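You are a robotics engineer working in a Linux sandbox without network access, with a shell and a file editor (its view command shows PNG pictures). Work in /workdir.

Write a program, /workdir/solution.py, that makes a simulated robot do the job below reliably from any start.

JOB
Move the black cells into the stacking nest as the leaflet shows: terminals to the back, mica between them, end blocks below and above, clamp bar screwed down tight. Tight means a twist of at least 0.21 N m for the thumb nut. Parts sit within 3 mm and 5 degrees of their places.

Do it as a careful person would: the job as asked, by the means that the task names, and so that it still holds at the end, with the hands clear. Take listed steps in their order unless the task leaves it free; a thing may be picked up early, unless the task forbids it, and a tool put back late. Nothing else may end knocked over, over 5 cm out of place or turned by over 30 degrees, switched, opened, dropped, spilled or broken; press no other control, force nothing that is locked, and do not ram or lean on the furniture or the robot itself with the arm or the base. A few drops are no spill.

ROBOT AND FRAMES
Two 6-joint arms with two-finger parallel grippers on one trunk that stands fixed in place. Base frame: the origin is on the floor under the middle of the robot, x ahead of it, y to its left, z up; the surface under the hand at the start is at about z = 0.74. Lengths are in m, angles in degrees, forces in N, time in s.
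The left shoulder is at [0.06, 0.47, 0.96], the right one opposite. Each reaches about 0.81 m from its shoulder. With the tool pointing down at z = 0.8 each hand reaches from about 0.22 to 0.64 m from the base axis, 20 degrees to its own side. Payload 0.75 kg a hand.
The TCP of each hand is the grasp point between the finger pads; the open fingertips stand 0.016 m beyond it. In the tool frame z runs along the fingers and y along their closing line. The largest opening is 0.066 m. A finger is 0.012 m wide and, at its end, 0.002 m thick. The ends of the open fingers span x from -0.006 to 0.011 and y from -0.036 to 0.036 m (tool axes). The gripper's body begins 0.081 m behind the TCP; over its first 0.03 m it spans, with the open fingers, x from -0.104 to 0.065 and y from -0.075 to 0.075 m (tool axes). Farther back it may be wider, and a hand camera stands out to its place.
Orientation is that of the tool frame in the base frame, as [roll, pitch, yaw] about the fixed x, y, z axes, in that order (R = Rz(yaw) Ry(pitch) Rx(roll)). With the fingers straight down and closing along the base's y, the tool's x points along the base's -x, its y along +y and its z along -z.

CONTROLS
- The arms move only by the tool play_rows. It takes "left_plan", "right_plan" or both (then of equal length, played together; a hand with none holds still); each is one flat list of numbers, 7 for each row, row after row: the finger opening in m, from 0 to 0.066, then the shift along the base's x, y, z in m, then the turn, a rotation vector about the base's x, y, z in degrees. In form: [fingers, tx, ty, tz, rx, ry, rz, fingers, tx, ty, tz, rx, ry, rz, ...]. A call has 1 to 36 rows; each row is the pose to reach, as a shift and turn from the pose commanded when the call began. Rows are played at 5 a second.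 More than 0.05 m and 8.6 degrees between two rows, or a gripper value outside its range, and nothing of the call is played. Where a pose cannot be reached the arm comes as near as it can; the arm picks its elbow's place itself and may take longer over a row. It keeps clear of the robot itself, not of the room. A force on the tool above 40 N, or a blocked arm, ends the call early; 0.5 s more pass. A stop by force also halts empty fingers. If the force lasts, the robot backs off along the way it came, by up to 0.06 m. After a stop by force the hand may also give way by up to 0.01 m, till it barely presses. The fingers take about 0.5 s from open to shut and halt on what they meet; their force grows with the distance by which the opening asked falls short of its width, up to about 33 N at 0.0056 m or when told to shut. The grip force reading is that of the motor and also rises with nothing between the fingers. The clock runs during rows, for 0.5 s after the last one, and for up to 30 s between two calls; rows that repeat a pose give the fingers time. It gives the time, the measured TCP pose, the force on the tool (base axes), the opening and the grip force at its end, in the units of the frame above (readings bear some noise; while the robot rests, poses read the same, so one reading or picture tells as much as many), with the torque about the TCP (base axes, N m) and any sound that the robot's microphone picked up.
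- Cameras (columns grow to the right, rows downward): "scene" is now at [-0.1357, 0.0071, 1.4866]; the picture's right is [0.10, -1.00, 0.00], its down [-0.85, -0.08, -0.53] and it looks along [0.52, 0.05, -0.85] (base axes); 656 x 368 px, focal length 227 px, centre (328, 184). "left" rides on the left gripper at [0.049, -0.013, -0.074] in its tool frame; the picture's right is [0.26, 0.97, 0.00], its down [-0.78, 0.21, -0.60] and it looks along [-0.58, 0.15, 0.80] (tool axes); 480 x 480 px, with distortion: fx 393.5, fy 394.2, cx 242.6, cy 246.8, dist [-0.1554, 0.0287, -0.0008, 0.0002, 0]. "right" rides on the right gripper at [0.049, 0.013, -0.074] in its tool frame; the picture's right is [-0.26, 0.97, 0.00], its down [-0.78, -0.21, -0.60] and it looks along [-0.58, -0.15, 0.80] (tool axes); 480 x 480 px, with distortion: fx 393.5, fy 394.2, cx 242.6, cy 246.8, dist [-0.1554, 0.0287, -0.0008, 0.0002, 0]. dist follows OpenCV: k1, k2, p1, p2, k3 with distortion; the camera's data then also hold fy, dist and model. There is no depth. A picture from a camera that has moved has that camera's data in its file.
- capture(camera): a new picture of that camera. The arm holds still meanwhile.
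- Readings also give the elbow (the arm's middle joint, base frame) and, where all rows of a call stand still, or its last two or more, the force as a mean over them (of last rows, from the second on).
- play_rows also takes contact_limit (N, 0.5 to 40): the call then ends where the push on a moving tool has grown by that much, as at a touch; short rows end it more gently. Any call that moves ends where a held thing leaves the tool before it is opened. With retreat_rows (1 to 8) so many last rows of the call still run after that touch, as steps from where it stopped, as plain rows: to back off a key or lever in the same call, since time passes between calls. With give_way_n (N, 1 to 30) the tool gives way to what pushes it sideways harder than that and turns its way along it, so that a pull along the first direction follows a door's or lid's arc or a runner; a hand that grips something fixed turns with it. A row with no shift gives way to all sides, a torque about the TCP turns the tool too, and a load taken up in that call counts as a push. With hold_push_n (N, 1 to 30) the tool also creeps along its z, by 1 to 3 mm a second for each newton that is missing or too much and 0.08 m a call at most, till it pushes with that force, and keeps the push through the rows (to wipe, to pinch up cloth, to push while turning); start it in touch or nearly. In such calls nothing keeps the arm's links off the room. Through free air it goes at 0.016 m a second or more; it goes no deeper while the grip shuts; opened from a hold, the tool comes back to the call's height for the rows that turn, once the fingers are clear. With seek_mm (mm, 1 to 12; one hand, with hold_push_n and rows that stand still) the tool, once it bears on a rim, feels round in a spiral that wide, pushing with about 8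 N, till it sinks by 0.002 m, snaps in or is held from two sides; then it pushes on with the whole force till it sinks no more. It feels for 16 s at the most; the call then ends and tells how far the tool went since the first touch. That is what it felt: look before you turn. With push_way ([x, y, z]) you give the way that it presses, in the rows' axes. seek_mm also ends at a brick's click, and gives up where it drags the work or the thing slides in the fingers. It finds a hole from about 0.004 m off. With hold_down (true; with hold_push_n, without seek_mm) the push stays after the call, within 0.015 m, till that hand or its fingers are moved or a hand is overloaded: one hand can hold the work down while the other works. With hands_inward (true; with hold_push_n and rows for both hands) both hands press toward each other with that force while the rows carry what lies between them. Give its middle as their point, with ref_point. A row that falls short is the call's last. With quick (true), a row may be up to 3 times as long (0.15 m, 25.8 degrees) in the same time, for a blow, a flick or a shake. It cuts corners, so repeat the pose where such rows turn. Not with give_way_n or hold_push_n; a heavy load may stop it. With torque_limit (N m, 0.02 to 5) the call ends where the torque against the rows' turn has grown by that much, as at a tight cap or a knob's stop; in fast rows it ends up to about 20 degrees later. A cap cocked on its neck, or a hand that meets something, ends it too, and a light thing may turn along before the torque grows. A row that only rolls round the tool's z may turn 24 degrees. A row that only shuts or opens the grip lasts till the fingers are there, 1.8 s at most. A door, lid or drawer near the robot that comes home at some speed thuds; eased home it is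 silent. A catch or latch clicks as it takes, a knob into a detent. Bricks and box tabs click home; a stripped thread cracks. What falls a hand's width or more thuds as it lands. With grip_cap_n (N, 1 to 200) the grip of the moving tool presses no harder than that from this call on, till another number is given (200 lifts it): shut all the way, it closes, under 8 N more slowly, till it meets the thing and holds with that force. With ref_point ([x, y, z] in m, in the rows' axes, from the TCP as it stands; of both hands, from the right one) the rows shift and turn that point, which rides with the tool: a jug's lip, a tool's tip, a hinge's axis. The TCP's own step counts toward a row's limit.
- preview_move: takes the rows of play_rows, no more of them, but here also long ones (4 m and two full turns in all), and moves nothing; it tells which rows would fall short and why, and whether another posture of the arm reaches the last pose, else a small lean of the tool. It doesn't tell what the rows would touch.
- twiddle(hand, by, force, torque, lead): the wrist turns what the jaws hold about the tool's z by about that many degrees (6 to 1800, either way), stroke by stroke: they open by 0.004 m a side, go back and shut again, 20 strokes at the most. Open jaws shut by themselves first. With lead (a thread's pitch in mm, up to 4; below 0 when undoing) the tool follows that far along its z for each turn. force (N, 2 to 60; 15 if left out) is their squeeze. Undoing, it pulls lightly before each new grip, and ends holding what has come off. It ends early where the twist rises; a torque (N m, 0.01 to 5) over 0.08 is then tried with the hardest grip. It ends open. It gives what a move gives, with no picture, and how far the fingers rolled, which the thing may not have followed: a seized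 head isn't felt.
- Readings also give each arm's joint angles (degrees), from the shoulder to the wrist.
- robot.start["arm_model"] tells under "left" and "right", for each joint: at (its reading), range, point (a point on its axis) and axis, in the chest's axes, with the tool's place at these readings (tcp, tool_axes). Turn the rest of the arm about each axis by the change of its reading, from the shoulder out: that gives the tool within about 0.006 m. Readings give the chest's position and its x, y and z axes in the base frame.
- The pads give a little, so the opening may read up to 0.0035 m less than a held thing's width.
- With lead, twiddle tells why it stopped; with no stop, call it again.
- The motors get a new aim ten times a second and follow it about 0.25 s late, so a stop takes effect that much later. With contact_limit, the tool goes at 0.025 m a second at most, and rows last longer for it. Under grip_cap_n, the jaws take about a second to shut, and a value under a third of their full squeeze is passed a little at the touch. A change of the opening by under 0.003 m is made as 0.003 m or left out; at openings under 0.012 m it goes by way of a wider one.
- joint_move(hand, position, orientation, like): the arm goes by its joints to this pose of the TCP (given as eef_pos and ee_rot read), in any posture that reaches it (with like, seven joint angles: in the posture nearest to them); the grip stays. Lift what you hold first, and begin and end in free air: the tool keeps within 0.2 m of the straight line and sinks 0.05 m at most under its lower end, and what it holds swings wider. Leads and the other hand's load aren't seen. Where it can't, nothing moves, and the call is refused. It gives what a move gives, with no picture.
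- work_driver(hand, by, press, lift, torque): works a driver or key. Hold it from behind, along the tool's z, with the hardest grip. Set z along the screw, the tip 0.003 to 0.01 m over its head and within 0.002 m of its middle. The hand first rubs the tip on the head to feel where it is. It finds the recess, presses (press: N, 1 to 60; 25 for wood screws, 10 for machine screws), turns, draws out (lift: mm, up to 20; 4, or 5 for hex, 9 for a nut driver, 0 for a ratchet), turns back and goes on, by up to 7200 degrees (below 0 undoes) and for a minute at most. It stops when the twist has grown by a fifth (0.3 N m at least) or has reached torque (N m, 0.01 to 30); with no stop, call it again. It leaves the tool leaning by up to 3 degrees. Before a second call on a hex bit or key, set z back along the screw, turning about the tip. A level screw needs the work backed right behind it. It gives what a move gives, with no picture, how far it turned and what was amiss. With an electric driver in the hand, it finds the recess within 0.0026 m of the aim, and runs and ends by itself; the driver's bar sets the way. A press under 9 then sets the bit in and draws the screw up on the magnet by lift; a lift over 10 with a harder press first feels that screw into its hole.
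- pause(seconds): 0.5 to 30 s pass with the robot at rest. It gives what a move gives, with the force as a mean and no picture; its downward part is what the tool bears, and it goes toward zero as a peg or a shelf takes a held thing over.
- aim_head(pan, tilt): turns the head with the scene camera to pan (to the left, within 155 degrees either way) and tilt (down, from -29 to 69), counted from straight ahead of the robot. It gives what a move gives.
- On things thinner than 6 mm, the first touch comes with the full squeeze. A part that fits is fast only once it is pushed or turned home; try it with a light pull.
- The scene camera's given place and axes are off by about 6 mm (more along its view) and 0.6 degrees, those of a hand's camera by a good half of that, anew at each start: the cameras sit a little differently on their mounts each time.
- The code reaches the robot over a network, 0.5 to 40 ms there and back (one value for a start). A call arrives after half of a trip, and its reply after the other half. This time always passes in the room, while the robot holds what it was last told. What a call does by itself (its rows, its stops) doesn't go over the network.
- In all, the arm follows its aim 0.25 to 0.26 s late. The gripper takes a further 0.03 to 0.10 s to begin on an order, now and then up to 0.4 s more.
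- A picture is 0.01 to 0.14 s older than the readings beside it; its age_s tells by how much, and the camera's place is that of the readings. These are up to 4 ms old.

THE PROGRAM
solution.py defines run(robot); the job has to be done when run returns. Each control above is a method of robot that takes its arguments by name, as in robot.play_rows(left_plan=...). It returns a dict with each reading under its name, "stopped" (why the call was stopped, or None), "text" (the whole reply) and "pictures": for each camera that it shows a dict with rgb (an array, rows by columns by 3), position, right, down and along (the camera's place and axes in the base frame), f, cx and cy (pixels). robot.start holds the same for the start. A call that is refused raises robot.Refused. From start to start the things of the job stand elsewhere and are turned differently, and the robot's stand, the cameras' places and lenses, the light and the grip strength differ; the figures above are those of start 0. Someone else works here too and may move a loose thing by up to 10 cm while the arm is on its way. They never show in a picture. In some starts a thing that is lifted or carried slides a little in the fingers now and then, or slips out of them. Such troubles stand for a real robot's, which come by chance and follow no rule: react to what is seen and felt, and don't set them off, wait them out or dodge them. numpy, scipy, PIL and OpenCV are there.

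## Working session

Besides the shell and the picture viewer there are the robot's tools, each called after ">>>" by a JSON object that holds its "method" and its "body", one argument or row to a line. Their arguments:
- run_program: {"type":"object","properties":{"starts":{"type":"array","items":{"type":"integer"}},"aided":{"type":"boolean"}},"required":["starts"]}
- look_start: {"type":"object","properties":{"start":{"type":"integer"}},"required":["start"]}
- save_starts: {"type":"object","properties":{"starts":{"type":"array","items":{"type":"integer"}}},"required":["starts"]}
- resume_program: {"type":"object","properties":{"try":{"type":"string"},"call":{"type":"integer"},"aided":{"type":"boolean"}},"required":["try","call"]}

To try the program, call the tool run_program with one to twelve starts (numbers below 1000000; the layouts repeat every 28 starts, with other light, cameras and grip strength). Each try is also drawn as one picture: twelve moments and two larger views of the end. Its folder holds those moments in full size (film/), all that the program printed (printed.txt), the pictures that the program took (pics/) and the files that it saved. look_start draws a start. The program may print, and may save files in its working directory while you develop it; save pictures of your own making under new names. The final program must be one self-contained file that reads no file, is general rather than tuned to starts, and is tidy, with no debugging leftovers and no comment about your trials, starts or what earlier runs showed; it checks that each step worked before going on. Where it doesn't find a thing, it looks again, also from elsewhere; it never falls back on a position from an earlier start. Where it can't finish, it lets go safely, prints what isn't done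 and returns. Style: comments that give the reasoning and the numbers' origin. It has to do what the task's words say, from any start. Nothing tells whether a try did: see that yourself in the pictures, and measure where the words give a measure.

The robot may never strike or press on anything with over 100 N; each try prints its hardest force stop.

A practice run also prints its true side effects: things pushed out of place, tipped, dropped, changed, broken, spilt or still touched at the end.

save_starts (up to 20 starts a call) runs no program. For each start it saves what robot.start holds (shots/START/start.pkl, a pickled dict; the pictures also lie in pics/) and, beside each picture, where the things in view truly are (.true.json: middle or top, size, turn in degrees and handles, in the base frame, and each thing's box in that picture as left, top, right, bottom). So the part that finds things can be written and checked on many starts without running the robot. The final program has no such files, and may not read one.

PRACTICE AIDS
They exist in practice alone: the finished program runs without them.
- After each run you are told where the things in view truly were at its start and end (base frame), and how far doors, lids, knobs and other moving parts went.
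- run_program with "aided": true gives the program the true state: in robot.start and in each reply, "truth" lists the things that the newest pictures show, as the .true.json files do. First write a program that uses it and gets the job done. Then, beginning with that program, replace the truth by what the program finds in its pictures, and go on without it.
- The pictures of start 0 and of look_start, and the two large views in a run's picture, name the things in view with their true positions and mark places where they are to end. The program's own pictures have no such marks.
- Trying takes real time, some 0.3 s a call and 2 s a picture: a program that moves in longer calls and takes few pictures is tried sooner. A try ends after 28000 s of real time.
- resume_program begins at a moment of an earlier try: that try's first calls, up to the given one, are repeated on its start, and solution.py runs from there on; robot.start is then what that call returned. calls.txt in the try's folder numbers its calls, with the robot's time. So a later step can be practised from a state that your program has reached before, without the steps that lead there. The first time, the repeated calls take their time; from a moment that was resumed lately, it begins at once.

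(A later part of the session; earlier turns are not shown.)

>>> {"method": "run_program", "body": {
  "starts": [58,60,63,65,67,75,76,85]
}}

```text
start 58: the program ran to its end; ended at 2641 s after 1800 calls; force stops 0; side effects: none; picture: runs/037_start58/film.png
truly, at the start (base frame, m): end block middle [0.34, -0.16, 0.756], turned -90.0 degrees; black cell middle [0.385, 0.257, 0.763], turned -90.0 degrees; mica strip middle [0.314, -0.33, 0.751], turned -90.0 degrees; black cell middle [0.471, 0.257, 0.763], turned 90.0 degrees; mica strip middle [0.42, -0.166, 0.751], turned -88.0 degrees; black cell middle [0.565, 0.257, 0.763], turned -90.0 degrees; mica strip middle [0.433, -0.366, 0.75], turned -89.0 degrees; black cell middle [0.385, 0.43, 0.763], turned -90.0 degrees; mica strip middle [0.51, -0.16, 0.751], turned -90.0 degrees; black cell middle [0.475, 0.43, 0.763], turned -90.0 degrees; mica strip middle [0.548, -0.334, 0.751], turned -96.0 degrees; black cell middle [0.561, 0.43, 0.763], turned 90.0 degrees; end block middle [0.596, -0.16, 0.756], turned -78.0 degrees; clamp bar middle [0.373, 0.05, 0.746], turned -90.0 degrees; thumb nut middle [0.304, 0.24, 0.749], turned 51.0 degrees; thumb nut middle [0.326, 0.084, 0.749], turned -87.0 degrees
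truly, at the end (base frame, m): end block middle [0.48, 0.051, 0.768], turned -90.0 degrees; black cell middle [0.482, 0.051, 0.798], turned -90.0 degrees; mica strip middle [0.481, 0.051, 0.857], turned 90.0 degrees; black cell middle [0.481, 0.051, 0.865], turned -90.0 degrees; mica strip middle [0.479, 0.05, 0.789], turned 90.0 degrees; black cell middle [0.482, 0.051, 0.814], turned -90.0 degrees; mica strip middle [0.479, 0.051, 0.806], turned 90.0 degrees; black cell middle [0.481, 0.051, 0.781], turned -90.0 degrees; mica strip middle [0.48, 0.049, 0.823], turned -90.0 degrees; black cell middle [0.482, 0.051, 0.831], turned -90.0 degrees; mica strip middle [0.48, 0.051, 0.84], turned 90.0 degrees; black cell middle [0.481, 0.05, 0.848], turned -90.0 degrees; end block middle [0.479, 0.049, 0.878], turned -90.0 degrees; clamp bar middle [0.383, 0.242, 0.766], turned -90.0 degrees; thumb nut middle [0.304, 0.24, 0.749], turned 51.0 degrees; thumb nut middle [0.326, 0.084, 0.749], turned -87.0 degrees
.05] 
      lower [ 1.5 -0.1  3.5 -0.1 -0.1 -0.1] F[-5.8, 4.3, 7.8] T[-0.06, 0.09, -0.08] 
    laid [-95.5, 206.9, 25.5, -0.1, -0.1, -0.1] F[-5.8, 4.3, 7.8] T[-0.06, 0.09, -0.08] 
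  look516 c1780 left fix 124/166 d=[ 0.1 -0.1 -0.1 -0.  -0.   0.1] | 170/188 d=[ 0.2 -0.  -0.2 -0.1  0.  -0.1]
    rests [-95.3, 206.9, 25.8, -0.1, 0.0, -0.2] 0.88
  look517 c1784 left fix 169/197 d=[ 0.2  0.2  0.1  0.   0.  -0.1] | 150/174 d=[-0.1  0.  -0.4  0.1  0.1 -0. ]
    take bar left lean-18.0 tilt0.0 yaw0.0 x0.0 al0.0 d-2.0 off [ 0.   0.2 31.7  0.5  0.3  0.2]
  look518 c1787 left fix 136/174 d=[-0.4 -0.3 -0.3 -0.1  0.   0.1] | 161/186 d=[-0.  -0.  -0.  -0.1  0.   0.1]
    take bar left lean-18.0 tilt0.0 yaw0.0 x0.0 al0.0 d-2.0 off [ 0.1  0.7 20.3  0.3  0.2  0.1]
    at grip [ 0.5  0.2  0.6 -0.1 -0.  -0.3] touch False F[0.9, -0.7, 1.5] T[0.05, 0.07, 0.03] 
    opening 0.0234 28.0
    STOP F[1.5, -0.6, -2.7] T[-0.06, -0.08, 0.01] stopped in row 6 (left hand): the held thing left the tool; the commanded pose is now the measured one
Trouble: stopped while lifting the bar: stopped in row 6 (left hand): the held thing left the tool; the commanded pose is now the measured one
      head cell [-0.6, -1.1, 39.6, -0.1, 0.5, 0.1] 0 0
      head cell [0.4, 1.3, 56.3, 0.1, -2.1, -0.2] 0 0
      head cell [-0.1, 1.4, 73.4, 0.1, -2.5, -0.4] 0 0
      head cell [0.1, 0.5, 90.9, 0.5, -2.9, -0.1] 0 0
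      head cell [-0.4, -0.7, 124.2, -1.3, 0.6, -0.2] 0 0
      head mica [-0.4, 0.1, 49.6, 0.4, 0.0, -179.9] 0 0
      head mica [-0.6, 0.5, 66.2, -0.2, -0.1, 179.9] 0 0
      head mica [0.8, 0.4, 100.3, 0.0, 0.8, 0.3] 0 0
      head mica [-0.0, -0.5, 84.4, -0.3, -0.2, -0.3] 0 0
      head mica [0.6, 0.7, 116.9, -0.3, 0.3, -179.9] 0 0
      head block [0.5, -1.7, 137.5, 0.8, -0.0, -0.2] 26 29
      head block [-0.2, -0.2, 27.4, 0.6, 0.1, -0.3] 0 0
      head nut [-176.1, 188.7, 8.6, -0.4, 0.4, 0.2] 15 19
      head cell [0.9, 0.2, 108.6, 0.2, -3.0, 0.1] 0 0
      head bar [-95.4, 206.9, 26.0, 0.0, 0.0, -0.1] 46 64
      head nut [-153.9, 34.3, 9.7, 2.0, 0.9, -5.5] 15 21
  look519 c1795 scene fix 604/646 d=[-1.7 -3.5 -0.5  0.3 -0.1  0.1]
  look520 c1797 left fix 470/527 d=[ 0.4  1.1 -0.4  0.3 -0.2  0.1] | 35/49 d=[-1.6 -0.  -0.  -0.  -0.   0.6]
  look521 c1799 left fix 581/674 d=[ 0.2 -0.6  0.9 -0.2  0.1  0.1] | 21/22 d=[ 0.4 -1.3 -0.1 -0.3 -0.2 -0. ]
    missing []
CHECKPOINT 13 call 1799 t=2635.8,925.5 cpu=566
Not done: the nuts aren't both tight. A bar isn't in place. A nut isn't in place.

start 60: the program ran to its end; ended at 1656 s after 760 calls; force stops 0; side effects: none; picture: runs/037_start60/film.png
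truly, at the start (base frame, m): end block middle [0.329, -0.169, 0.756], turned -88.0 degrees; black cell middle [0.385, 0.257, 0.763], turned -90.0 degrees; mica strip middle [0.34, -0.335, 0.751], turned -89.0 degrees; black cell middle [0.471, 0.257, 0.763], turned 90.0 degrees; mica strip middle [0.41, -0.163, 0.751], turned -90.0 degrees; black cell middle [0.565, 0.257, 0.763], turned -90.0 degrees; mica strip middle [0.415, -0.332, 0.751], turned -88.0 degrees; black cell middle [0.385, 0.43, 0.763], turned -90.0 degrees; mica strip middle [0.519, -0.167, 0.751], turned -88.0 degrees; black cell middle [0.475, 0.43, 0.763], turned -90.0 degrees; mica strip middle [0.523, -0.335, 0.751], turned -95.0 degrees; black cell middle [0.561, 0.43, 0.763], turned 90.0 degrees; end block middle [0.615, -0.165, 0.756], turned -110.0 degrees; clamp bar middle [0.373, 0.05, 0.746], turned -90.0 degrees; thumb nut middle [0.296, 0.368, 0.749], turned -179.0 degrees; thumb nut middle [0.308, -0.018, 0.749], turned -18.0 degrees
truly, at the end (base frame, m): end block middle [0.479, 0.051, 0.878], turned -90.0 degrees; black cell middle [0.481, 0.05, 0.781], turned -90.0 degrees; black cell middle [0.481, 0.051, 0.865], turned -90.0 degrees; mica strip middle [0.479, 0.05, 0.857], turned -90.0 degrees; black cell middle [0.481, 0.049, 0.831], turned -90.0 degrees; black cell middle [0.481, 0.051, 0.798], turned -90.0 degrees; mica strip middle [0.48, 0.049, 0.806], turned 90.0 degrees; black cell middle [0.482, 0.05, 0.814], turned -90.0 degrees; mica strip middle [0.48, 0.05, 0.84], turned -90.0 degrees; black cell middle [0.483, 0.05, 0.848], turned -90.0 degrees; end block middle [0.479, 0.05, 0.768], turned 90.0 degrees; clamp bar middle [0.481, 0.05, 0.891], turned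 -90.0 degrees; thumb nut middle [0.48, -0.047, 0.906], turned -99.0 degrees; thumb nut middle [0.48, 0.147, 0.906], turned -44.0 degrees; blue cell middle [0.395, -0.66, 0.797], turned 90.0 degrees; blue cell middle [0.395, -0.745, 0.797], turned -90.0 degrees
.1 -0.  -0.   0.   0.   0. ] | 58/70 d=[ 0.   0.1 -0.1 -0.  -0.   0. ]
    nut [0.0, -96.9, 169.9, -0.0, -0.0, 0.0] 0.7733333333333333
    stroke 9 0 F[-4.7, -7.0, -1.0] T[0.09, -0.01, 0.08]  [-1.1  0.7 -1.9] 22 22
    stroke 10 0 F[-3.0, -5.4, -1.6] T[0.16, -0.1, 0.06]  [-1.3  0.6 -1.5] 22 22
    stroke 11 0 F[-1.4, -3.6, -2.3] T[0.24, 0.02, 0.08]  [-1.2 -0.2 -1.6] 22 22
    stroke 12 0 F[-5.5, -7.7, -1.1] T[0.09, -0.06, 0.09]  [-1.7  0.4 -1.9] 22 22
  look169 c695 right fix 367/383 d=[ 0.   0.1 -0.   0.  -0.  -0. ] | 60/70 d=[ 0.   0.2 -0.1 -0.1 -0.  -0. ]
    nut [0.0, -96.8, 168.0, -0.1, -0.0, -0.0] 0.8
    stroke 13 0 F[-2.9, -6.1, -1.8] T[0.05, 0.01, 0.09]  [-1.6  0.4 -1.8] 22 22
    stroke 14 0 F[-6.3, -7.8, -0.3] T[0.13, -0.07, 0.05]  [-0.1 -0.5 -1.6] 22 22
    stroke 15 0 F[-2.8, -5.6, -0.7] T[0.1, -0.01, 0.04]  [-1.1  0.3 -1.7] 22 22
    STOP F[0.0, 0.7, -2.1] T[-0.03, -0.29, -0.19] stopped in row 14 (right hand): the torque grew by the amount asked; the commanded pose is now the measured one
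    stroke 16 0 F[1.9, 1.4, 1.9] T[-0.28, -0.06, -0.07]  [-1.   0.  -1.4] 11 22
  look170 c715 right fix 371/390 d=[ 0.  0.  0. -0. -0. -0.] | 54/59 d=[-0.   0.2  0.  -0.1 -0.   0. ]
    nut [-0.0, -96.8, 166.4, -0.1, -0.0, 0.0] 0.84375
    stroke 17 5 F[-15.2, -17.7, 8.5] T[-0.2, 0.34, 0.41]  [ -6.7 -10.1  -1.2] 10 22
  look171 c724 right fix 359/388 d=[-0.1 -0.1  0.2 -0.   0.  -0. ] | 54/60 d=[ 0.   0.2  0.1 -0.1 -0.   0. ]
    nut [0.0, -96.8, 166.5, -0.1, -0.0, 0.0] 0.8307692307692308
    stroke 18 4 F[-14.2, -16.7, 8.0] T[-0.16, 0.36, 0.43]  [ -6.3 -10.4  -0.8] 10 22
  look172 c731 right fix 362/388 d=[ 0.1  0.2 -0.3  0.  -0.  -0. ] | 54/62 d=[-0.1  0.2  0.  -0.1 -0.   0. ]
    nut [-0.1, -96.8, 166.5, -0.1, -0.0, 0.0] 0.8059701492537313
    stroke 19 3 F[-13.6, -16.9, 6.4] T[-0.21, 0.35, 0.4]  [-7.3 -8.9 -1.3] 10 22
  look173 c738 right fix 356/386 d=[-0.3  0.   0.2  0.   0.   0. ] | 55/62 d=[ 0.   0.2 -0.1 -0.1 -0.   0. ]
    nut [0.0, -96.8, 166.5, -0.1, -0.0, 0.0] 0.8208955223880597
    stroke 20 2 F[-12.1, -15.1, 6.7] T[-0.11, 0.42, 0.38]  [-6.7 -9.5 -1.4] 10 22
  look174 c746 right fix 363/387 d=[ 0.   0.1  0.1  0.  -0.   0. ] | 51/58 d=[-0.   0.2  0.  -0.1 -0.   0. ]
    nut [-0.0, -96.8, 166.5, -0.1, -0.0, 0.0] 0.8095238095238095
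    twists [0.23, 0.12, 0.32, 0.35, 0.35, 0.32, 0.42]
    stroke 21 1 F[-7.6, -12.0, 4.9] T[-0.16, 0.25, 0.42]  [-2.2 -5.7 -0.9] 7 22
CHECKPOINT 16 call 759 t=1301.0,1650.4 cpu=319
Done: the stack is built and clamped.

start 63: the program ran to its end; ended at 1722 s after 834 calls; force stops 0; side effects: none; picture: runs/037_start63/film.png
truly, at the start (base frame, m): end block middle [0.292, -0.117, 0.756], turned -93.0 degrees; black cell middle [0.335, 0.307, 0.763], turned -90.0 degrees; mica strip middle [0.276, -0.287, 0.751], turned -99.0 degrees; black cell middle [0.421, 0.307, 0.763], turned 90.0 degrees; mica strip middle [0.382, -0.108, 0.751], turned -85.0 degrees; black cell middle [0.513, 0.308, 0.763], turned -89.0 degrees; mica strip middle [0.373, -0.289, 0.751], turned -95.0 degrees; black cell middle [0.335, 0.48, 0.763], turned -90.0 degrees; mica strip middle [0.483, -0.108, 0.751], turned -88.0 degrees; black cell middle [0.425, 0.48, 0.763], turned -90.0 degrees; mica strip middle [0.47, -0.278, 0.751], turned -86.0 degrees; black cell middle [0.511, 0.48, 0.763], turned 90.0 degrees; end block middle [0.58, -0.082, 0.755], turned -89.0 degrees; clamp bar middle [0.323, 0.1, 0.746], turned -90.0 degrees; thumb nut middle [0.274, 0.119, 0.749], turned 105.0 degrees; thumb nut middle [0.275, 0.015, 0.749], turned -96.0 degrees
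truly, at the end (base frame, m): end block middle [0.431, 0.1, 0.768], turned 90.0 degrees; black cell middle [0.431, 0.101, 0.798], turned -90.0 degrees; mica strip middle [0.431, 0.1, 0.84], turned 90.0 degrees; black cell middle [0.432, 0.1, 0.848], turned -90.0 degrees; mica strip middle [0.43, 0.101, 0.789], turned -90.0 degrees; black cell middle [0.432, 0.101, 0.831], turned -90.0 degrees; mica strip middle [0.431, 0.099, 0.806], turned -90.0 degrees; black cell middle [0.432, 0.1, 0.781], turned -90.0 degrees; mica strip middle [0.43, 0.101, 0.823], turned -91.0 degrees; black cell middle [0.432, 0.101, 0.814], turned -90.0 degrees; mica strip middle [0.43, 0.1, 0.857], turned -90.0 degrees; black cell middle [0.432, 0.1, 0.865], turned -90.0 degrees; end block middle [0.43, 0.1, 0.878], turned -89.0 degrees; clamp bar middle [0.429, 0.101, 0.891], turned -90.0 degrees; thumb nut middle [0.43, 0.003, 0.906], turned -113.0 degrees; thumb nut middle [0.43, 0.197, 0.906], turned -139.0 degrees
.2  0.7] 22 22
    stroke 7 0 F[-6.1, 4.4, 0.6] T[-0.01, -0.19, 0.12]  [ 0.7 -0.2  0.7] 22 22
    stroke 8 0 F[-7.1, 5.0, -0.7] T[-0.12, -0.29, 0.13]  [-0.3 -0.7  0.7] 22 22
  look190 c760 left fix 121/138 d=[ 0.1  0.1 -0.  -0.   0.1  0. ] | 26/38 d=[ 0. -0.  0. -0. -0. -0.]
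    nut [0.0, -97.0, 170.9, -0.0, -0.0, -0.0] 0.6046511627906976
    stroke 9 0 F[-6.8, 4.8, -0.2] T[-0.07, -0.06, 0.11]  [ 0.7 -0.   1. ] 22 22
    stroke 10 0 F[-6.1, 3.5, -0.6] T[0.01, -0.04, 0.13]  [0.9 0.1 0.8] 22 22
    stroke 11 0 F[-5.3, 2.9, -0.4] T[-0.01, -0.05, 0.13]  [1.1 0.4 0.7] 22 22
    stroke 12 0 F[-5.8, 4.4, -1.4] T[-0.24, -0.28, 0.12]  [ 0.2 -0.2  0.8] 22 22
  look191 c777 left fix 133/155 d=[-0.1  0.1  0.1  0.   0.1 -0. ] | 34/39 d=[-0.1  0.1 -0.   0.   0.   0. ]
    nut [-0.1, -96.9, 169.0, 0.0, 0.0, 0.0] 0.7727272727272727
    stroke 13 0 F[-6.7, 4.0, 0.7] T[-0.03, -0.06, 0.08]  [2.4 1.1 0.8] 22 22
    stroke 14 0 F[-4.6, 4.8, 0.6] T[-0.02, -0.08, 0.11]  [0.9 0.1 0.7] 22 22
    stroke 15 0 F[-5.7, 3.2, 0.7] T[-0.07, -0.21, 0.1]  [1.1 0.5 0.7] 22 22
    STOP F[1.8, 0.7, 4.7] T[0.02, 0.14, -0.19] stopped in row 24 (left hand): the torque grew by the amount asked; the commanded pose is now the measured one
    stroke 16 0 F[-6.4, 5.3, 0.8] T[-0.09, -0.27, 0.23]  [-0.2  0.9  0.6] 18 22
  look192 c796 left fix 90/106 d=[ 0.  -0.1 -0.  -0.   0.  -0. ] | 41/53 d=[-0.   0.   0.3  0.   0.   0. ]
    nut [-0.0, -97.0, 167.6, 0.0, 0.0, 0.0] 0.7068965517241379
    stroke 17 5 F[-14.4, 17.0, 6.9] T[0.4, 0.15, 0.36]  [-6.   8.1 -0.4] 10 22
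  look193 c805 left fix 87/105 d=[ 0.  -0.  -0.2  0.   0.   0. ] | 48/55 d=[-0.   0.  -0.1 -0.  -0.  -0. ]
    nut [-0.0, -97.0, 167.5, -0.0, -0.0, -0.0] 0.8
    stroke 18 4 F[-15.2, 16.3, 6.8] T[0.36, 0.12, 0.34]  [-5.8  7.8 -0. ] 10 22
  look194 c812 left fix 86/103 d=[-0.   0.1  0.1 -0.   0.   0. ] | 48/54 d=[-0.   0.   0.1 -0.  -0.  -0. ]
    nut [-0.0, -97.0, 167.6, -0.0, -0.0, -0.0] 0.8135593220338984
    stroke 19 3 F[-3.7, 5.5, 2.9] T[0.18, 0.14, 0.21]  [-2.7  3.7 -0.4] 10 22
    stroke 20 2 F[-1.2, 0.1, 0.6] T[0.16, 0.04, 0.37]  [-2.5  2.2  0.3] 10 22
  look195 c823 left fix 132/155 d=[ 0.1 -0.3 -0.2 -0.   0.  -0. ] | 36/41 d=[-0.1  0.1 -0.1 -0.  -0.   0. ]
    nut [-0.1, -96.9, 167.4, -0.0, -0.0, 0.0] 0.782608695652174
    twists [0.23, 0.17, 0.15, 0.34, 0.32, 0.23, 0.29]
    stroke 21 1 F[-8.3, 8.7, 2.0] T[0.23, -0.01, 0.29]  [-4.8  3.5 -0.3] 7 22
CHECKPOINT 16 call 833 t=1715.7,978.0 cpu=264
Done: the stack is built and clamped.

start 65: the program ran to its end; ended at 1649 s after 832 calls; force stops 0; side effects: none; picture: runs/037_start65/film.png
truly, at the start (base frame, m): end block middle [0.324, -0.058, 0.756], turned -101.0 degrees; black cell middle [0.385, 0.357, 0.763], turned -90.0 degrees; mica strip middle [0.331, -0.235, 0.751], turned -88.0 degrees; black cell middle [0.471, 0.357, 0.763], turned 90.0 degrees; mica strip middle [0.425, -0.06, 0.751], turned -91.0 degrees; black cell middle [0.565, 0.357, 0.763], turned -90.0 degrees; mica strip middle [0.425, -0.235, 0.751], turned -90.0 degrees; black cell middle [0.385, 0.53, 0.763], turned -90.0 degrees; mica strip middle [0.51, -0.06, 0.751], turned -90.0 degrees; black cell middle [0.475, 0.53, 0.763], turned -90.0 degrees; mica strip middle [0.51, -0.232, 0.751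], turned -85.0 degrees; black cell middle [0.561, 0.53, 0.763], turned 90.0 degrees; end block middle [0.591, -0.061, 0.756], turned -100.0 degrees; clamp bar middle [0.373, 0.15, 0.746], turned -90.0 degrees; thumb nut middle [0.305, 0.176, 0.749], turned -166.0 degrees; thumb nut middle [0.306, 0.414, 0.749], turned -138.0 degrees
truly, at the end (base frame, m): end block middle [0.481, 0.151, 0.768], turned 90.0 degrees; black cell middle [0.481, 0.15, 0.781], turned -90.0 degrees; mica strip middle [0.48, 0.15, 0.806], turned -90.0 degrees; black cell middle [0.482, 0.151, 0.848], turned -90.0 degrees; mica strip middle [0.48, 0.15, 0.84], turned -90.0 degrees; black cell middle [0.482, 0.151, 0.831], turned -90.0 degrees; mica strip middle [0.479, 0.151, 0.823], turned -90.0 degrees; black cell middle [0.481, 0.149, 0.798], turned -90.0 degrees; mica strip middle [0.479, 0.15, 0.857], turned -90.0 degrees; black cell middle [0.482, 0.151, 0.814], turned -90.0 degrees; mica strip middle [0.48, 0.15, 0.789], turned 90.0 degrees; black cell middle [0.481, 0.151, 0.865], turned -90.0 degrees; end block middle [0.479, 0.151, 0.878], turned 90.0 degrees; clamp bar middle [0.48, 0.151, 0.891], turned -90.0 degrees; thumb nut middle [0.48, 0.053, 0.906], turned 14.0 degrees; thumb nut middle [0.48, 0.247, 0.906], turned 116.0 degrees
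  [0.3 0.6 0.2] 22 22
  look206 c749 left fix 132/147 d=[ 0.2  0.  -0.3 -0.  -0.   0.1] | 52/71 d=[ 0.1 -0.1  0.1  0.   0.  -0. ]
    nut [0.1, -97.1, 172.8, 0.0, 0.0, -0.0] 0.6842105263157895
    stroke 5 0 F[-5.6, 2.9, -1.1] T[-0.04, -0.04, 0.09]  [-0.8 -0.7  0. ] 22 22
    stroke 6 0 F[-4.7, 2.7, -0.2] T[0.04, -0.11, 0.09]  [-0.8 -0.4 -0.2] 22 22
    stroke 7 0 F[-5.4, 3.2, 0.0] T[0.02, -0.06, 0.06]  [0.8 1.2 0.3] 22 22
    stroke 8 0 F[-6.8, 4.6, 1.0] T[-0.16, -0.1, 0.03]  [-0.1  0.2  0.5] 22 22
  look207 c766 left fix 125/149 d=[ 0.3  0.2  0.2  0.  -0.   0. ] | 63/78 d=[ 0.2 -0.  -0.4 -0.   0.  -0. ]
    nut [0.2, -97.0, 170.5, -0.0, 0.0, -0.0] 0.7590361445783133
    stroke 9 0 F[-5.4, 3.2, 0.3] T[-0.02, -0.16, 0.07]  [-0.2  0.6 -0. ] 22 22
    stroke 10 0 F[-5.9, 3.1, 0.2] T[0.19, 0.15, 0.07]  [0.5 1.1 0. ] 22 22
    stroke 11 0 F[-7.2, 4.3, -0.2] T[-0.07, -0.22, 0.06]  [0.1 0.6 0.3] 22 22
    stroke 12 0 F[-6.9, 4.7, 0.9] T[0.06, -0.1, 0.06]  [0.2 0.7 0.1] 22 22
  look208 c783 left fix 140/162 d=[-0.3 -0.   0.  -0.   0.1  0.1] | 63/82 d=[ 0.2 -0.   0.1 -0.   0.   0. ]
    nut [0.2, -97.0, 168.8, -0.0, 0.0, 0.0] 0.7241379310344828
    stroke 13 0 F[-7.5, 5.0, 0.1] T[-0.2, -0.15, 0.08]  [-0.3  0.5  0.4] 22 22
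    stroke 14 0 F[-6.5, 4.2, 1.2] T[0.05, -0.13, 0.07]  [-0.3  0.3  0.3] 22 22
    stroke 15 0 F[-6.3, 3.4, -0.5] T[0.0, -0.13, 0.09]  [0.5 0.6 0. ] 22 22
    STOP F[1.8, -0.4, 2.3] T[-0.06, 0.13, -0.2] stopped in row 16 (left hand): the torque grew by the amount asked; the commanded pose is now the measured one
    stroke 16 0 F[-0.8, 1.3, 2.0] T[0.17, 0.02, 0.03]  [-0.6  0.8 -0.1] 13 22
  look209 c802 left fix 119/128 d=[-0.  -0.1  0.   0.   0.  -0. ] | 75/77 d=[ 0.2  0.  -0.2 -0.   0.   0. ]
    nut [0.2, -97.0, 167.0, -0.0, 0.0, 0.0] 0.9146341463414634
    stroke 17 5 F[5.0, -5.5, -0.6] T[0.17, 0.03, 0.43]  [-0.2 -0.  -0.7] 10 22
    stroke 18 4 F[5.3, -5.7, -2.5] T[-0.14, 0.19, 0.33]  [ 0.2 -0.4 -0. ] 10 22
    stroke 19 3 F[5.4, -6.3, -0.8] T[0.07, 0.11, 0.41]  [-0.8  0.2 -0.2] 10 22
    stroke 20 2 F[4.1, -5.5, 0.2] T[0.02, 0.24, 0.42]  [-0.1  0.2 -0.3] 10 22
  look210 c821 left fix 143/166 d=[ 0.2  0.  -0.2  0.  -0.   0. ] | 59/82 d=[ 0.2 -0.   0.4 -0.   0.  -0. ]
    nut [0.2, -97.0, 167.3, -0.0, 0.0, -0.0] 0.6781609195402298
    twists [0.41, 0.26, 0.12, 0.21, 0.4, 0.41, 0.31]
    stroke 21 1 F[2.4, -2.1, -1.1] T[0.04, -0.1, 0.31]  [-0.4  0.5 -1.1] 7 22
CHECKPOINT 16 call 831 t=1643.5,793.1 cpu=244
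Done: the stack is built and clamped.

start 67: the program ran to its end; ended at 1695 s after 842 calls; force stops 0; side effects: none; picture: runs/037_start67/film.png
truly, at the start (base frame, m): end block middle [0.293, -0.112, 0.756], turned -99.0 degrees; black cell middle [0.335, 0.307, 0.763], turned -90.0 degrees; mica strip middle [0.303, -0.283, 0.751], turned -90.0 degrees; black cell middle [0.421, 0.307, 0.763], turned 90.0 degrees; mica strip middle [0.375, -0.118, 0.751], turned -92.0 degrees; black cell middle [0.511, 0.309, 0.763], turned -91.0 degrees; mica strip middle [0.383, -0.284, 0.751], turned -87.0 degrees; black cell middle [0.335, 0.48, 0.763], turned -90.0 degrees; mica strip middle [0.46, -0.11, 0.751], turned -90.0 degrees; black cell middle [0.425, 0.48, 0.763], turned -90.0 degrees; mica strip middle [0.46, -0.285, 0.751], turned -89.0 degrees; black cell middle [0.511, 0.48, 0.763], turned 90.0 degrees; end block middle [0.538, -0.114, 0.756], turned -87.0 degrees; clamp bar middle [0.278, 0.106, 0.746], turned -77.0 degrees; thumb nut middle [0.539, 0.036, 0.749], turned 159.0 degrees; thumb nut middle [0.262, 0.273, 0.749], turned -74.0 degrees
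truly, at the end (base frame, m): end block middle [0.431, 0.1, 0.768], turned 90.0 degrees; black cell middle [0.432, 0.101, 0.781], turned -90.0 degrees; mica strip middle [0.431, 0.1, 0.823], turned -90.0 degrees; black cell middle [0.431, 0.101, 0.848], turned -90.0 degrees; mica strip middle [0.43, 0.101, 0.789], turned 90.0 degrees; black cell middle [0.432, 0.1, 0.831], turned -90.0 degrees; mica strip middle [0.431, 0.099, 0.84], turned -90.0 degrees; black cell middle [0.432, 0.101, 0.798], turned -90.0 degrees; mica strip middle [0.43, 0.101, 0.806], turned 90.0 degrees; black cell middle [0.432, 0.1, 0.814], turned -90.0 degrees; mica strip middle [0.43, 0.1, 0.857], turned -90.0 degrees; black cell middle [0.431, 0.101, 0.865], turned -90.0 degrees; end block middle [0.43, 0.1, 0.878], turned -90.0 degrees; clamp bar middle [0.43, 0.101, 0.891], turned -90.0 degrees; thumb nut middle [0.43, 0.003, 0.906], turned 114.0 degrees; thumb nut middle [0.43, 0.197, 0.906], turned 164.0 degrees
.04, 0.08]  [-0.7 -1.2  0.3] 22 22
    stroke 6 0 F[-7.9, 6.7, 1.5] T[0.02, -0.06, 0.09]  [-1.4 -1.5 -0. ] 22 22
    stroke 7 0 F[-7.2, 7.3, 0.0] T[-0.17, 0.04, 0.1]  [ 0.4 -0.1 -0.1] 22 22
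    stroke 8 0 F[-5.8, 4.9, 0.1] T[-0.01, 0.03, 0.14]  [-0.5 -0.8 -0.2] 22 22
  look200 c768 left fix 107/125 d=[ 0.   0.1 -0.   0.   0.   0. ] | 35/45 d=[-0.   0.  -0.1  0.   0.   0. ]
    nut [-0.0, -97.0, 171.3, 0.0, 0.0, 0.0] 0.7
    stroke 9 0 F[-5.4, 5.3, 0.6] T[0.02, -0.01, 0.11]  [-0.7 -1.4  0.1] 22 22
    stroke 10 0 F[-6.1, 4.9, 0.1] T[-0.07, 0.04, 0.09]  [-0.2 -0.7 -0.2] 22 22
    stroke 11 0 F[-5.8, 5.3, 0.8] T[-0.01, -0.06, 0.11]  [-1.3 -1.6  0.2] 22 22
    stroke 12 0 F[-6.1, 5.9, 0.0] T[-0.03, -0.03, 0.09]  [-0.9 -0.8  0. ] 22 22
  look201 c786 left fix 115/133 d=[-0.1  0.1 -0.2  0.   0.   0. ] | 37/45 d=[-0.   0.  -0.1  0.   0.   0. ]
    nut [-0.0, -97.0, 169.3, 0.0, 0.0, 0.0] 0.74
    stroke 13 0 F[-5.3, 4.7, 1.0] T[0.02, 0.0, 0.11]  [-0.7 -1.3 -0.1] 22 22
    stroke 14 0 F[-7.5, 6.4, 1.1] T[-0.04, -0.06, 0.07]  [ 0.3 -0.   0.1] 22 22
    stroke 15 0 F[-4.5, 2.6, -0.1] T[0.08, -0.02, 0.08]  [-1.4 -1.1 -0.1] 22 22
    stroke 16 0 F[-7.1, 5.4, 0.7] T[-0.02, -0.03, 0.11]  [-1.3 -1.4 -0.3] 22 22
  look202 c803 left fix 122/140 d=[ 0.2  0.1  0.1  0.  -0.   0. ] | 33/46 d=[-0.   0.  -0.1  0.  -0.   0. ]
    nut [-0.0, -97.0, 167.4, 0.0, -0.0, 0.0] 0.6470588235294118
    STOP F[0.5, 1.3, -4.2] T[-0.24, 0.08, -0.28] stopped in row 7 (left hand): the torque grew by the amount asked; the commanded pose is now the measured one
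    stroke 17 0 F[-2.8, 4.2, -0.8] T[-0.28, -0.07, 0.13]  [-0.1  0.2 -0.3] 6 22
  look203 c810 left fix 85/105 d=[-0.2 -0.3 -0.  -0.   0.  -0.1] | 43/60 d=[ 0.   0.   0.2 -0.  -0.   0. ]
    nut [0.0, -97.0, 167.4, -0.0, -0.0, 0.0] 0.6615384615384615
    stroke 18 5 F[4.7, -6.1, -0.8] T[0.07, 0.13, 0.15]  [ 1.8 -1.1 -0.8] 10 22
    stroke 19 4 F[2.6, -4.3, -0.2] T[0.07, 0.07, 0.15]  [ 1.3 -0.8 -0.3] 10 22
    stroke 20 3 F[4.3, -4.4, -1.6] T[0.1, -0.02, 0.16]  [ 0.6 -1.1 -0.1] 10 22
  look204 c826 left fix 115/132 d=[ 0.   0.1 -0.1  0.   0.   0.1] | 31/40 d=[-0.   0.  -0.2  0.   0.  -0. ]
    nut [-0.0, -97.0, 167.3, 0.0, 0.0, -0.0] 0.6888888888888889
    stroke 21 2 F[3.8, -5.1, -0.8] T[0.13, 0.03, 0.15]  [ 0.4 -0.8 -0.1] 10 22
    twists [0.44, 0.71, 0.45, 0.36, 0.29, 0.3, 0.58]
    stroke 22 1 F[1.7, -3.9, -2.1] T[0.09, 0.01, 0.58]  [-1.2  0.2 -0.9] 7 22
CHECKPOINT 16 call 841 t=1689.4,951.5 cpu=262
Done: the stack is built and clamped.

start 75: the program ran to its end; ended at 1667 s after 833 calls; force stops 0; side effects: none; picture: runs/037_start75/film.png
truly, at the start (base frame, m): end block middle [0.298, -0.109, 0.756], turned -83.0 degrees; black cell middle [0.335, 0.307, 0.763], turned -90.0 degrees; mica strip middle [0.261, -0.318, 0.75], turned -91.0 degrees; black cell middle [0.421, 0.307, 0.763], turned 90.0 degrees; mica strip middle [0.375, -0.11, 0.751], turned -91.0 degrees; black cell middle [0.515, 0.307, 0.763], turned -90.0 degrees; mica strip middle [0.365, -0.286, 0.751], turned -92.0 degrees; black cell middle [0.335, 0.48, 0.763], turned -90.0 degrees; mica strip middle [0.46, -0.11, 0.751], turned -90.0 degrees; black cell middle [0.425, 0.48, 0.763], turned -90.0 degrees; mica strip middle [0.469, -0.288, 0.751],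 turned -85.0 degrees; black cell middle [0.511, 0.48, 0.763], turned 90.0 degrees; end block middle [0.557, -0.139, 0.756], turned -94.0 degrees; clamp bar middle [0.323, 0.1, 0.746], turned -90.0 degrees; thumb nut middle [0.27, 0.055, 0.749], turned 33.0 degrees; thumb nut middle [0.559, 0.137, 0.749], turned 38.0 degrees
truly, at the end (base frame, m): end block middle [0.431, 0.1, 0.768], turned 90.0 degrees; black cell middle [0.431, 0.1, 0.781], turned -90.0 degrees; mica strip middle [0.43, 0.1, 0.823], turned -90.0 degrees; black cell middle [0.431, 0.101, 0.848], turned -90.0 degrees; mica strip middle [0.431, 0.1, 0.789], turned -90.0 degrees; black cell middle [0.431, 0.101, 0.831], turned -90.0 degrees; mica strip middle [0.431, 0.1, 0.84], turned 90.0 degrees; black cell middle [0.431, 0.101, 0.814], turned -90.0 degrees; mica strip middle [0.43, 0.1, 0.857], turned -90.0 degrees; black cell middle [0.431, 0.101, 0.798], turned -90.0 degrees; mica strip middle [0.43, 0.101, 0.806], turned -90.0 degrees; black cell middle [0.431, 0.101, 0.865], turned -90.0 degrees; end block middle [0.43, 0.101, 0.878], turned -90.0 degrees; clamp bar middle [0.429, 0.101, 0.891], turned -90.0 degrees; thumb nut middle [0.43, 0.197, 0.906], turned 6.0 degrees; thumb nut middle [0.43, 0.003, 0.906], turned -11.0 degrees
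47 left fix 115/137 d=[ 0.2  0.1 -0.1  0.   0.  -0. ] | 45/55 d=[-0. -0.  0.  0.  0. -0.]
    nut [-0.0, -97.0, 170.6, 0.0, 0.0, -0.0] 0.75
    stroke 9 0 F[-5.0, 4.9, -0.2] T[-0.02, -0.18, 0.08]  [ 3.9  5.  -1.2] 22 22
    stroke 10 0 F[-6.8, 6.3, -0.3] T[-0.03, -0.16, 0.03]  [ 3.8  5.1 -1.4] 22 22
    stroke 11 0 F[-7.8, 7.2, 0.4] T[-0.08, -0.26, 0.08]  [ 5.3  6.1 -1.3] 22 22
  look194 c761 left fix 74/93 d=[-0.4  0.2  0.3  0.   0.   0. ] | 69/82 d=[ 0.3 -0.  -0.4 -0.   0.   0. ]
    nut [0.3, -97.0, 168.8, -0.0, 0.0, 0.0] 0.7931034482758621
    stroke 12 5 F[0.8, -1.3, 0.3] T[0.31, -0.04, 0.07]  [-0.   3.3 -1.1] 10 22
  look195 c768 left fix 122/147 d=[ 0.5 -0.  -0.2 -0.  -0.  -0. ] | 39/54 d=[ 0.1 -0.   0.2  0.   0.  -0. ]
    nut [0.1, -97.0, 169.0, 0.0, 0.0, -0.0] 0.6610169491525424
    stroke 13 4 F[1.9, -1.4, -1.9] T[0.12, -0.04, 0.03]  [ 0.1  4.  -0.9] 10 22
    stroke 14 3 F[0.9, -0.2, -2.2] T[0.14, -0.05, 0.05]  [ 0.1  4.6 -0.6] 10 22
    stroke 15 2 F[1.9, -1.4, -0.3] T[0.21, 0.04, 0.04]  [ 0.2  4.  -0.6] 10 22
    twists [0.06, 0.08, 0.09, 0.06, 0.05, 0.01, 0.07]
    stroke 16 1 F[2.2, -3.4, -0.1] T[0.01, 0.14, 0.07]  [-0.4  3.1 -1. ] 7 22
  look196 c791 left fix 118/139 d=[0.1 0.2 0.  0.  0.  0. ] | 41/55 d=[ 0.1 -0.  -0.8  0.   0.  -0. ]
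    nut [0.1, -97.0, 168.2, 0.0, 0.0, -0.0] 0.6833333333333333
    stroke 17 0 F[-7.0, 7.6, 0.2] T[0.01, -0.13, 0.08]  [ 4.8  5.9 -1.2] 22 22
  look197 c797 left fix 89/109 d=[ 0.2 -0.   0.   0.  -0.   0. ] | 70/82 d=[ 0.3 -0.  -0.2 -0.   0.  -0. ]
    nut [0.3, -97.0, 167.5, -0.0, 0.0, -0.0] 0.8045977011494253
    stroke 18 5 F[2.0, -1.7, 2.0] T[0.3, 0.02, 0.04]  [ 0.4  3.7 -0.9] 10 22
    stroke 19 4 F[-0.3, 1.2, 0.8] T[0.28, 0.03, 0.03]  [ 0.4  4.2 -0.8] 10 22
    stroke 20 3 F[4.2, -5.9, -1.0] T[0.16, 0.06, 0.11]  [ 1.1  2.6 -0.6] 10 22
  look198 c814 left fix 136/156 d=[ 0.1  0.3 -0.1  0.   0.1 -0.1] | 42/56 d=[ 0.  -0.1 -0.3 -0.   0.  -0. ]
    nut [0.0, -97.1, 167.2, -0.0, 0.0, -0.0] 0.6885245901639344
    stroke 21 2 F[-14.6, 17.7, 8.2] T[0.4, 0.27, 0.18]  [-6.9 10.1 -0.7] 10 22
  look199 c820 left fix 92/107 d=[ 0.1 -0.2  0.1 -0.  -0.1  0. ] | 66/81 d=[ 0.3 -0.  -0.4 -0.   0.  -0. ]
    nut [0.3, -97.0, 166.8, -0.0, 0.0, -0.0] 0.7674418604651163
    twists [0.06, 0.08, 0.09, 0.06, 0.05, 0.01, 0.07, 0.16, 0.21, 0.31, 0.42, 0.26, 0.37, 0.51]
    stroke 22 1 F[-11.1, 10.7, 5.0] T[0.25, 0.2, 0.51]  [-4.9  4.3 -0.7] 7 22
CHECKPOINT 16 call 832 t=1661.1,924.1 cpu=252
Done: the stack is built and clamped.

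start 76: the program ran to its end; ended at 1690 s after 847 calls; force stops 0; side effects: none; picture: runs/037_start76/film.png
truly, at the start (base frame, m): end block middle [0.284, -0.11, 0.756], turned -97.0 degrees; black cell middle [0.335, 0.307, 0.763], turned -90.0 degrees; mica strip middle [0.278, -0.279, 0.751], turned -89.0 degrees; black cell middle [0.421, 0.307, 0.763], turned 90.0 degrees; mica strip middle [0.37, -0.11, 0.751], turned -88.0 degrees; black cell middle [0.515, 0.307, 0.763], turned -90.0 degrees; mica strip middle [0.367, -0.283, 0.751], turned -83.0 degrees; black cell middle [0.335, 0.48, 0.763], turned -90.0 degrees; mica strip middle [0.475, -0.11, 0.751], turned -92.0 degrees; black cell middle [0.425, 0.48, 0.763], turned -90.0 degrees; mica strip middle [0.488, -0.283, 0.751], turned -82.0 degrees; black cell middle [0.511, 0.48, 0.763], turned 90.0 degrees; end block middle [0.576, -0.099, 0.756], turned -67.0 degrees; clamp bar middle [0.316, 0.103, 0.746], turned -95.0 degrees; thumb nut middle [0.261, 0.098, 0.749], turned -8.0 degrees; thumb nut middle [0.572, 0.134, 0.749], turned 39.0 degrees
truly, at the end (base frame, m): end block middle [0.429, 0.1, 0.768], turned 90.0 degrees; black cell middle [0.432, 0.1, 0.781], turned -90.0 degrees; mica strip middle [0.431, 0.099, 0.806], turned -90.0 degrees; black cell middle [0.431, 0.101, 0.848], turned -90.0 degrees; mica strip middle [0.43, 0.101, 0.789], turned 90.0 degrees; black cell middle [0.431, 0.101, 0.831], turned -90.0 degrees; mica strip middle [0.431, 0.099, 0.823], turned 90.0 degrees; black cell middle [0.431, 0.101, 0.798], turned -90.0 degrees; mica strip middle [0.43, 0.1, 0.857], turned -90.0 degrees; black cell middle [0.431, 0.101, 0.814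], turned -90.0 degrees; mica strip middle [0.431, 0.099, 0.84], turned -90.0 degrees; black cell middle [0.431, 0.101, 0.865], turned -90.0 degrees; end block middle [0.43, 0.101, 0.878], turned -90.0 degrees; clamp bar middle [0.431, 0.099, 0.891], turned 90.0 degrees; thumb nut middle [0.43, 0.197, 0.906], turned -39.0 degrees; thumb nut middle [0.43, 0.003, 0.906], turned 164.0 degrees
  -0.   0.2  0.  -0.   0. ] | 46/59 d=[-0.   0.1 -0.1 -0.  -0.   0. ]
    nut [-0.0, -96.9, 169.7, -0.0, -0.0, 0.0] 0.71875
    stroke 9 0 F[-1.6, -3.3, 0.0] T[0.27, -0.05, 0.11]  [-2.8  1.9 -1.7] 22 22
    stroke 10 0 F[-3.1, -4.7, -0.3] T[0.02, 0.1, 0.1]  [-3.1  2.2 -1.3] 22 22
    stroke 11 0 F[-1.8, -3.8, -0.4] T[0.11, -0.04, 0.11]  [-1.4  0.9 -1.8] 22 22
    stroke 12 0 F[-3.1, -5.8, -0.1] T[0.21, -0.08, 0.13]  [-2.5  1.4 -1.3] 22 22
  look200 c783 right fix 403/437 d=[ 0.2 -0.1 -0.2 -0.   0.   0. ] | 67/73 d=[-0.   0.1  0.  -0.1 -0.  -0. ]
    nut [-0.0, -96.9, 167.9, -0.1, -0.0, -0.0] 0.8589743589743589
    stroke 13 0 F[-0.6, -3.8, 0.4] T[0.1, 0.0, 0.17]  [-2.3  1.  -1.3] 22 22
    stroke 14 0 F[-2.2, -4.3, -0.4] T[0.19, -0.09, 0.1]  [-2.   1.5 -1.8] 22 22
    stroke 15 0 F[-1.8, -4.2, 0.2] T[0.11, 0.01, 0.08]  [-2.   1.4 -1.8] 22 22
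    STOP F[0.4, 0.6, 0.7] T[0.15, -0.16, -0.1] stopped in row 13 (right hand): the torque grew by the amount asked; the commanded pose is now the measured one
    stroke 16 0 F[-0.2, -0.8, 1.6] T[0.31, 0.16, 0.28]  [-2.  -1.7 -0.4] 9 22
  look201 c803 right fix 405/432 d=[-0.1  0.2  0.3  0.   0.  -0. ] | 54/63 d=[-0.1  0.2 -0.  -0.1 -0.  -0. ]
    nut [-0.1, -96.8, 166.3, -0.1, -0.0, -0.0] 0.7941176470588235
    stroke 17 5 F[-8.2, -11.7, 5.9] T[-0.24, 0.23, 0.42]  [-4.8 -7.  -0.8] 10 22
  look202 c811 right fix 408/431 d=[ 0.1 -0.1 -0.  -0.  -0.   0. ] | 54/61 d=[ 0.   0.1  0.  -0.  -0.  -0. ]
    nut [0.0, -96.9, 166.3, -0.0, -0.0, -0.0] 0.8181818181818182
    stroke 18 4 F[-7.6, -12.3, 5.1] T[-0.11, 0.41, 0.57]  [-3.9 -8.5 -0.9] 10 22
  look203 c820 right fix 396/418 d=[-0.1  0.1  0.   0.  -0.  -0. ] | 56/63 d=[-0.   0.1  0.1 -0.  -0.  -0. ]
    nut [-0.0, -96.9, 166.4, -0.0, -0.0, -0.0] 0.8235294117647058
    stroke 19 3 F[-6.2, -10.7, 4.8] T[-0.17, 0.37, 0.5]  [-4.7 -6.6 -0.7] 10 22
  look204 c827 right fix 393/424 d=[ 0.2 -0.1 -0.   0.  -0.  -0.1] | 59/64 d=[ 0.   0.2  0.  -0.  -0.   0. ]
    nut [0.0, -96.8, 166.4, -0.0, -0.0, 0.0] 0.855072463768116
    stroke 20 2 F[-6.4, -10.3, 4.3] T[-0.19, 0.35, 0.5]  [-4.2 -7.1 -0.8] 10 22
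  look205 c835 right fix 387/420 d=[-0.   0.1 -0.1  0.   0.   0. ] | 59/65 d=[ 0.   0.1 -0.  -0.  -0.  -0. ]
    nut [0.0, -96.9, 166.4, -0.0, -0.0, -0.0] 0.8428571428571429
    twists [0.52, 0.38, 0.26, 0.19, 0.34, 0.51, 0.55]
    stroke 21 1 F[2.1, -3.1, 1.4] T[-0.13, 0.21, 0.55]  [-0.6 -3.8 -1.2] 7 22
CHECKPOINT 16 call 846 t=1284.4,1683.9 cpu=269
Done: the stack is built and clamped.

start 85: the program ran to its end; ended at 1856 s after 800 calls; force stops 0; side effects: none; picture: runs/037_start85/film.png
truly, at the start (base frame, m): end block middle [0.377, -0.215, 0.756], turned -94.0 degrees; black cell middle [0.435, 0.207, 0.763], turned -90.0 degrees; mica strip middle [0.382, -0.388, 0.751], turned -87.0 degrees; black cell middle [0.521, 0.207, 0.763], turned 90.0 degrees; mica strip middle [0.478, -0.215, 0.751], turned -92.0 degrees; black cell middle [0.615, 0.207, 0.763], turned -90.0 degrees; mica strip middle [0.465, -0.385, 0.751], turned -98.0 degrees; black cell middle [0.435, 0.38, 0.763], turned -90.0 degrees; mica strip middle [0.559, -0.217, 0.751], turned -88.0 degrees; black cell middle [0.525, 0.38, 0.763], turned -90.0 degrees; mica strip middle [0.593, -0.387, 0.751], turned -98.0 degrees; black cell middle [0.611, 0.38, 0.763], turned 90.0 degrees; end block middle [0.637, -0.216, 0.756], turned -90.0 degrees; clamp bar middle [0.423, 0.0, 0.746], turned -90.0 degrees; thumb nut middle [0.367, -0.039, 0.749], turned 15.0 degrees; thumb nut middle [0.355, 0.158, 0.749], turned 130.0 degrees
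truly, at the end (base frame, m): end block middle [0.53, 0.0, 0.768], turned -90.0 degrees; black cell middle [0.532, 0.0, 0.781], turned -90.0 degrees; mica strip middle [0.53, 0.0, 0.789], turned 90.0 degrees; black cell middle [0.532, -0.001, 0.865], turned -90.0 degrees; mica strip middle [0.53, 0.0, 0.806], turned -90.0 degrees; black cell middle [0.532, 0.001, 0.831], turned -90.0 degrees; black cell middle [0.532, 0.0, 0.798], turned -90.0 degrees; mica strip middle [0.531, 0.0, 0.857], turned -90.0 degrees; black cell middle [0.533, 0.0, 0.814], turned -90.0 degrees; mica strip middle [0.53, 0.0, 0.84], turned -90.0 degrees; black cell middle [0.531, -0.001, 0.848], turned -90.0 degrees; end block middle [0.529, -0.001, 0.878], turned -90.0 degrees; clamp bar middle [0.53, 0.001, 0.891], turned -90.0 degrees; thumb nut middle [0.53, -0.097, 0.906], turned -33.0 degrees; thumb nut middle [0.53, 0.097, 0.906], turned -161.0 degrees; blue cell middle [0.445, -0.71, 0.797], turned 90.0 degrees
] 22 22
  look193 c715 right fix 304/316 d=[ 0.3 -0.1 -0.1  0.  -0.1 -0. ] | 46/72 d=[-0.  0.  0. -0. -0. -0.]
    nut [-0.0, -97.0, 171.7, -0.0, -0.0, -0.0] 0.5974025974025974
    stroke 5 0 F[-7.7, -9.3, 0.6] T[0.1, 0.02, 0.13]  [ 0.  -0.  -0.1] 22 22
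    stroke 6 0 F[-7.0, -9.1, 1.0] T[0.2, -0.04, 0.09]  [-0.3  0.2 -0. ] 22 22
    stroke 7 0 F[-7.9, -8.5, 0.2] T[0.16, -0.25, 0.14]  [ 0.4 -0.4  0.2] 22 22
    stroke 8 0 F[-7.8, -9.0, 1.0] T[0.07, -0.19, 0.14]  [ 0.5 -0.6  0.1] 22 22
  look194 c732 right fix 311/322 d=[-0.  -0.1 -0.1 -0.   0.   0. ] | 51/73 d=[-0.  -0.1 -0.1  0.  -0.  -0. ]
    nut [-0.0, -97.1, 169.8, 0.0, -0.0, -0.0] 0.6538461538461539
    stroke 9 0 F[-6.2, -8.9, 1.3] T[0.08, -0.01, 0.05]  [ 0.  -0.3  0.1] 22 22
    stroke 10 0 F[-7.0, -7.4, 0.1] T[0.17, 0.04, 0.13]  [ 0.3 -0.7  0.2] 22 22
    stroke 11 0 F[-6.8, -7.0, 1.3] T[0.12, -0.27, 0.12]  [ 0.2 -0.6  0.4] 22 22
    stroke 12 0 F[-8.2, -7.4, -0.1] T[0.26, -0.2, 0.12]  [ 0.4 -0.2 -0.2] 22 22
  look195 c749 right fix 307/320 d=[-0.1  0.1 -0.   0.   0.   0. ] | 65/71 d=[ 0.  -0.1 -0.   0.  -0.  -0. ]
    nut [0.0, -97.1, 167.9, 0.0, -0.0, -0.0] 0.8552631578947368
    stroke 13 0 F[-5.4, -7.7, 1.5] T[-0.09, 0.1, 0.12]  [ 0.5 -1.3  0.2] 22 22
    stroke 14 0 F[-6.6, -8.8, 0.5] T[0.19, -0.04, 0.07]  [-0.4  0.5 -0. ] 22 22
    stroke 15 0 F[-3.0, -2.6, 3.1] T[-0.1, 0.09, -0.1]  [-0.2 -0.2  0.1] 22 22
    STOP F[-1.0, 1.2, -0.4] T[-0.13, -0.29, -0.3] stopped in row 9 (right hand): the torque grew by the amount asked; the commanded pose is now the measured one
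    stroke 16 0 F[-8.5, -4.5, -0.1] T[0.06, -0.28, -0.23]  [-0.3 -0.3  0.1] 7 22
  look196 c768 right fix 302/310 d=[-0.1 -0.1  0.1 -0.   0.  -0. ] | 60/65 d=[-0.   0.2  0.1 -0.1 -0.   0. ]
    nut [-0.0, -96.8, 166.5, -0.1, -0.0, 0.0] 0.8571428571428571
    stroke 17 5 F[4.6, 2.8, -1.6] T[-0.04, 0.1, 0.33]  [0.2 0.8 0.3] 10 22
    stroke 18 4 F[5.1, 3.2, -1.2] T[0.15, 0.18, 0.43]  [0.8 0.5 0.2] 10 22
    stroke 19 3 F[6.7, 3.7, -0.5] T[0.08, 0.14, 0.46]  [0.8 0.9 0.6] 10 22
    stroke 20 2 F[7.2, 4.7, -0.2] T[-0.06, 0.29, 0.33]  [ 1.   0.4 -0.2] 10 22
  look197 c787 right fix 301/318 d=[ 0.1  0.2  0.2  0.  -0.   0. ] | 52/63 d=[ 0.1  0.1 -0.1 -0.   0.  -0. ]
    nut [0.1, -96.9, 166.4, -0.0, 0.0, -0.0] 0.7647058823529411
    twists [0.5, 0.5, 0.36, 0.25, 0.48, 0.53, 0.42]
    stroke 21 1 F[4.6, 1.6, 0.6] T[-0.14, 0.22, 0.42]  [ 0.2  1.4 -0.3] 7 22
CHECKPOINT 16 call 799 t=1450.3,1850.3 cpu=402
Done: the stack is built and clamped.
```

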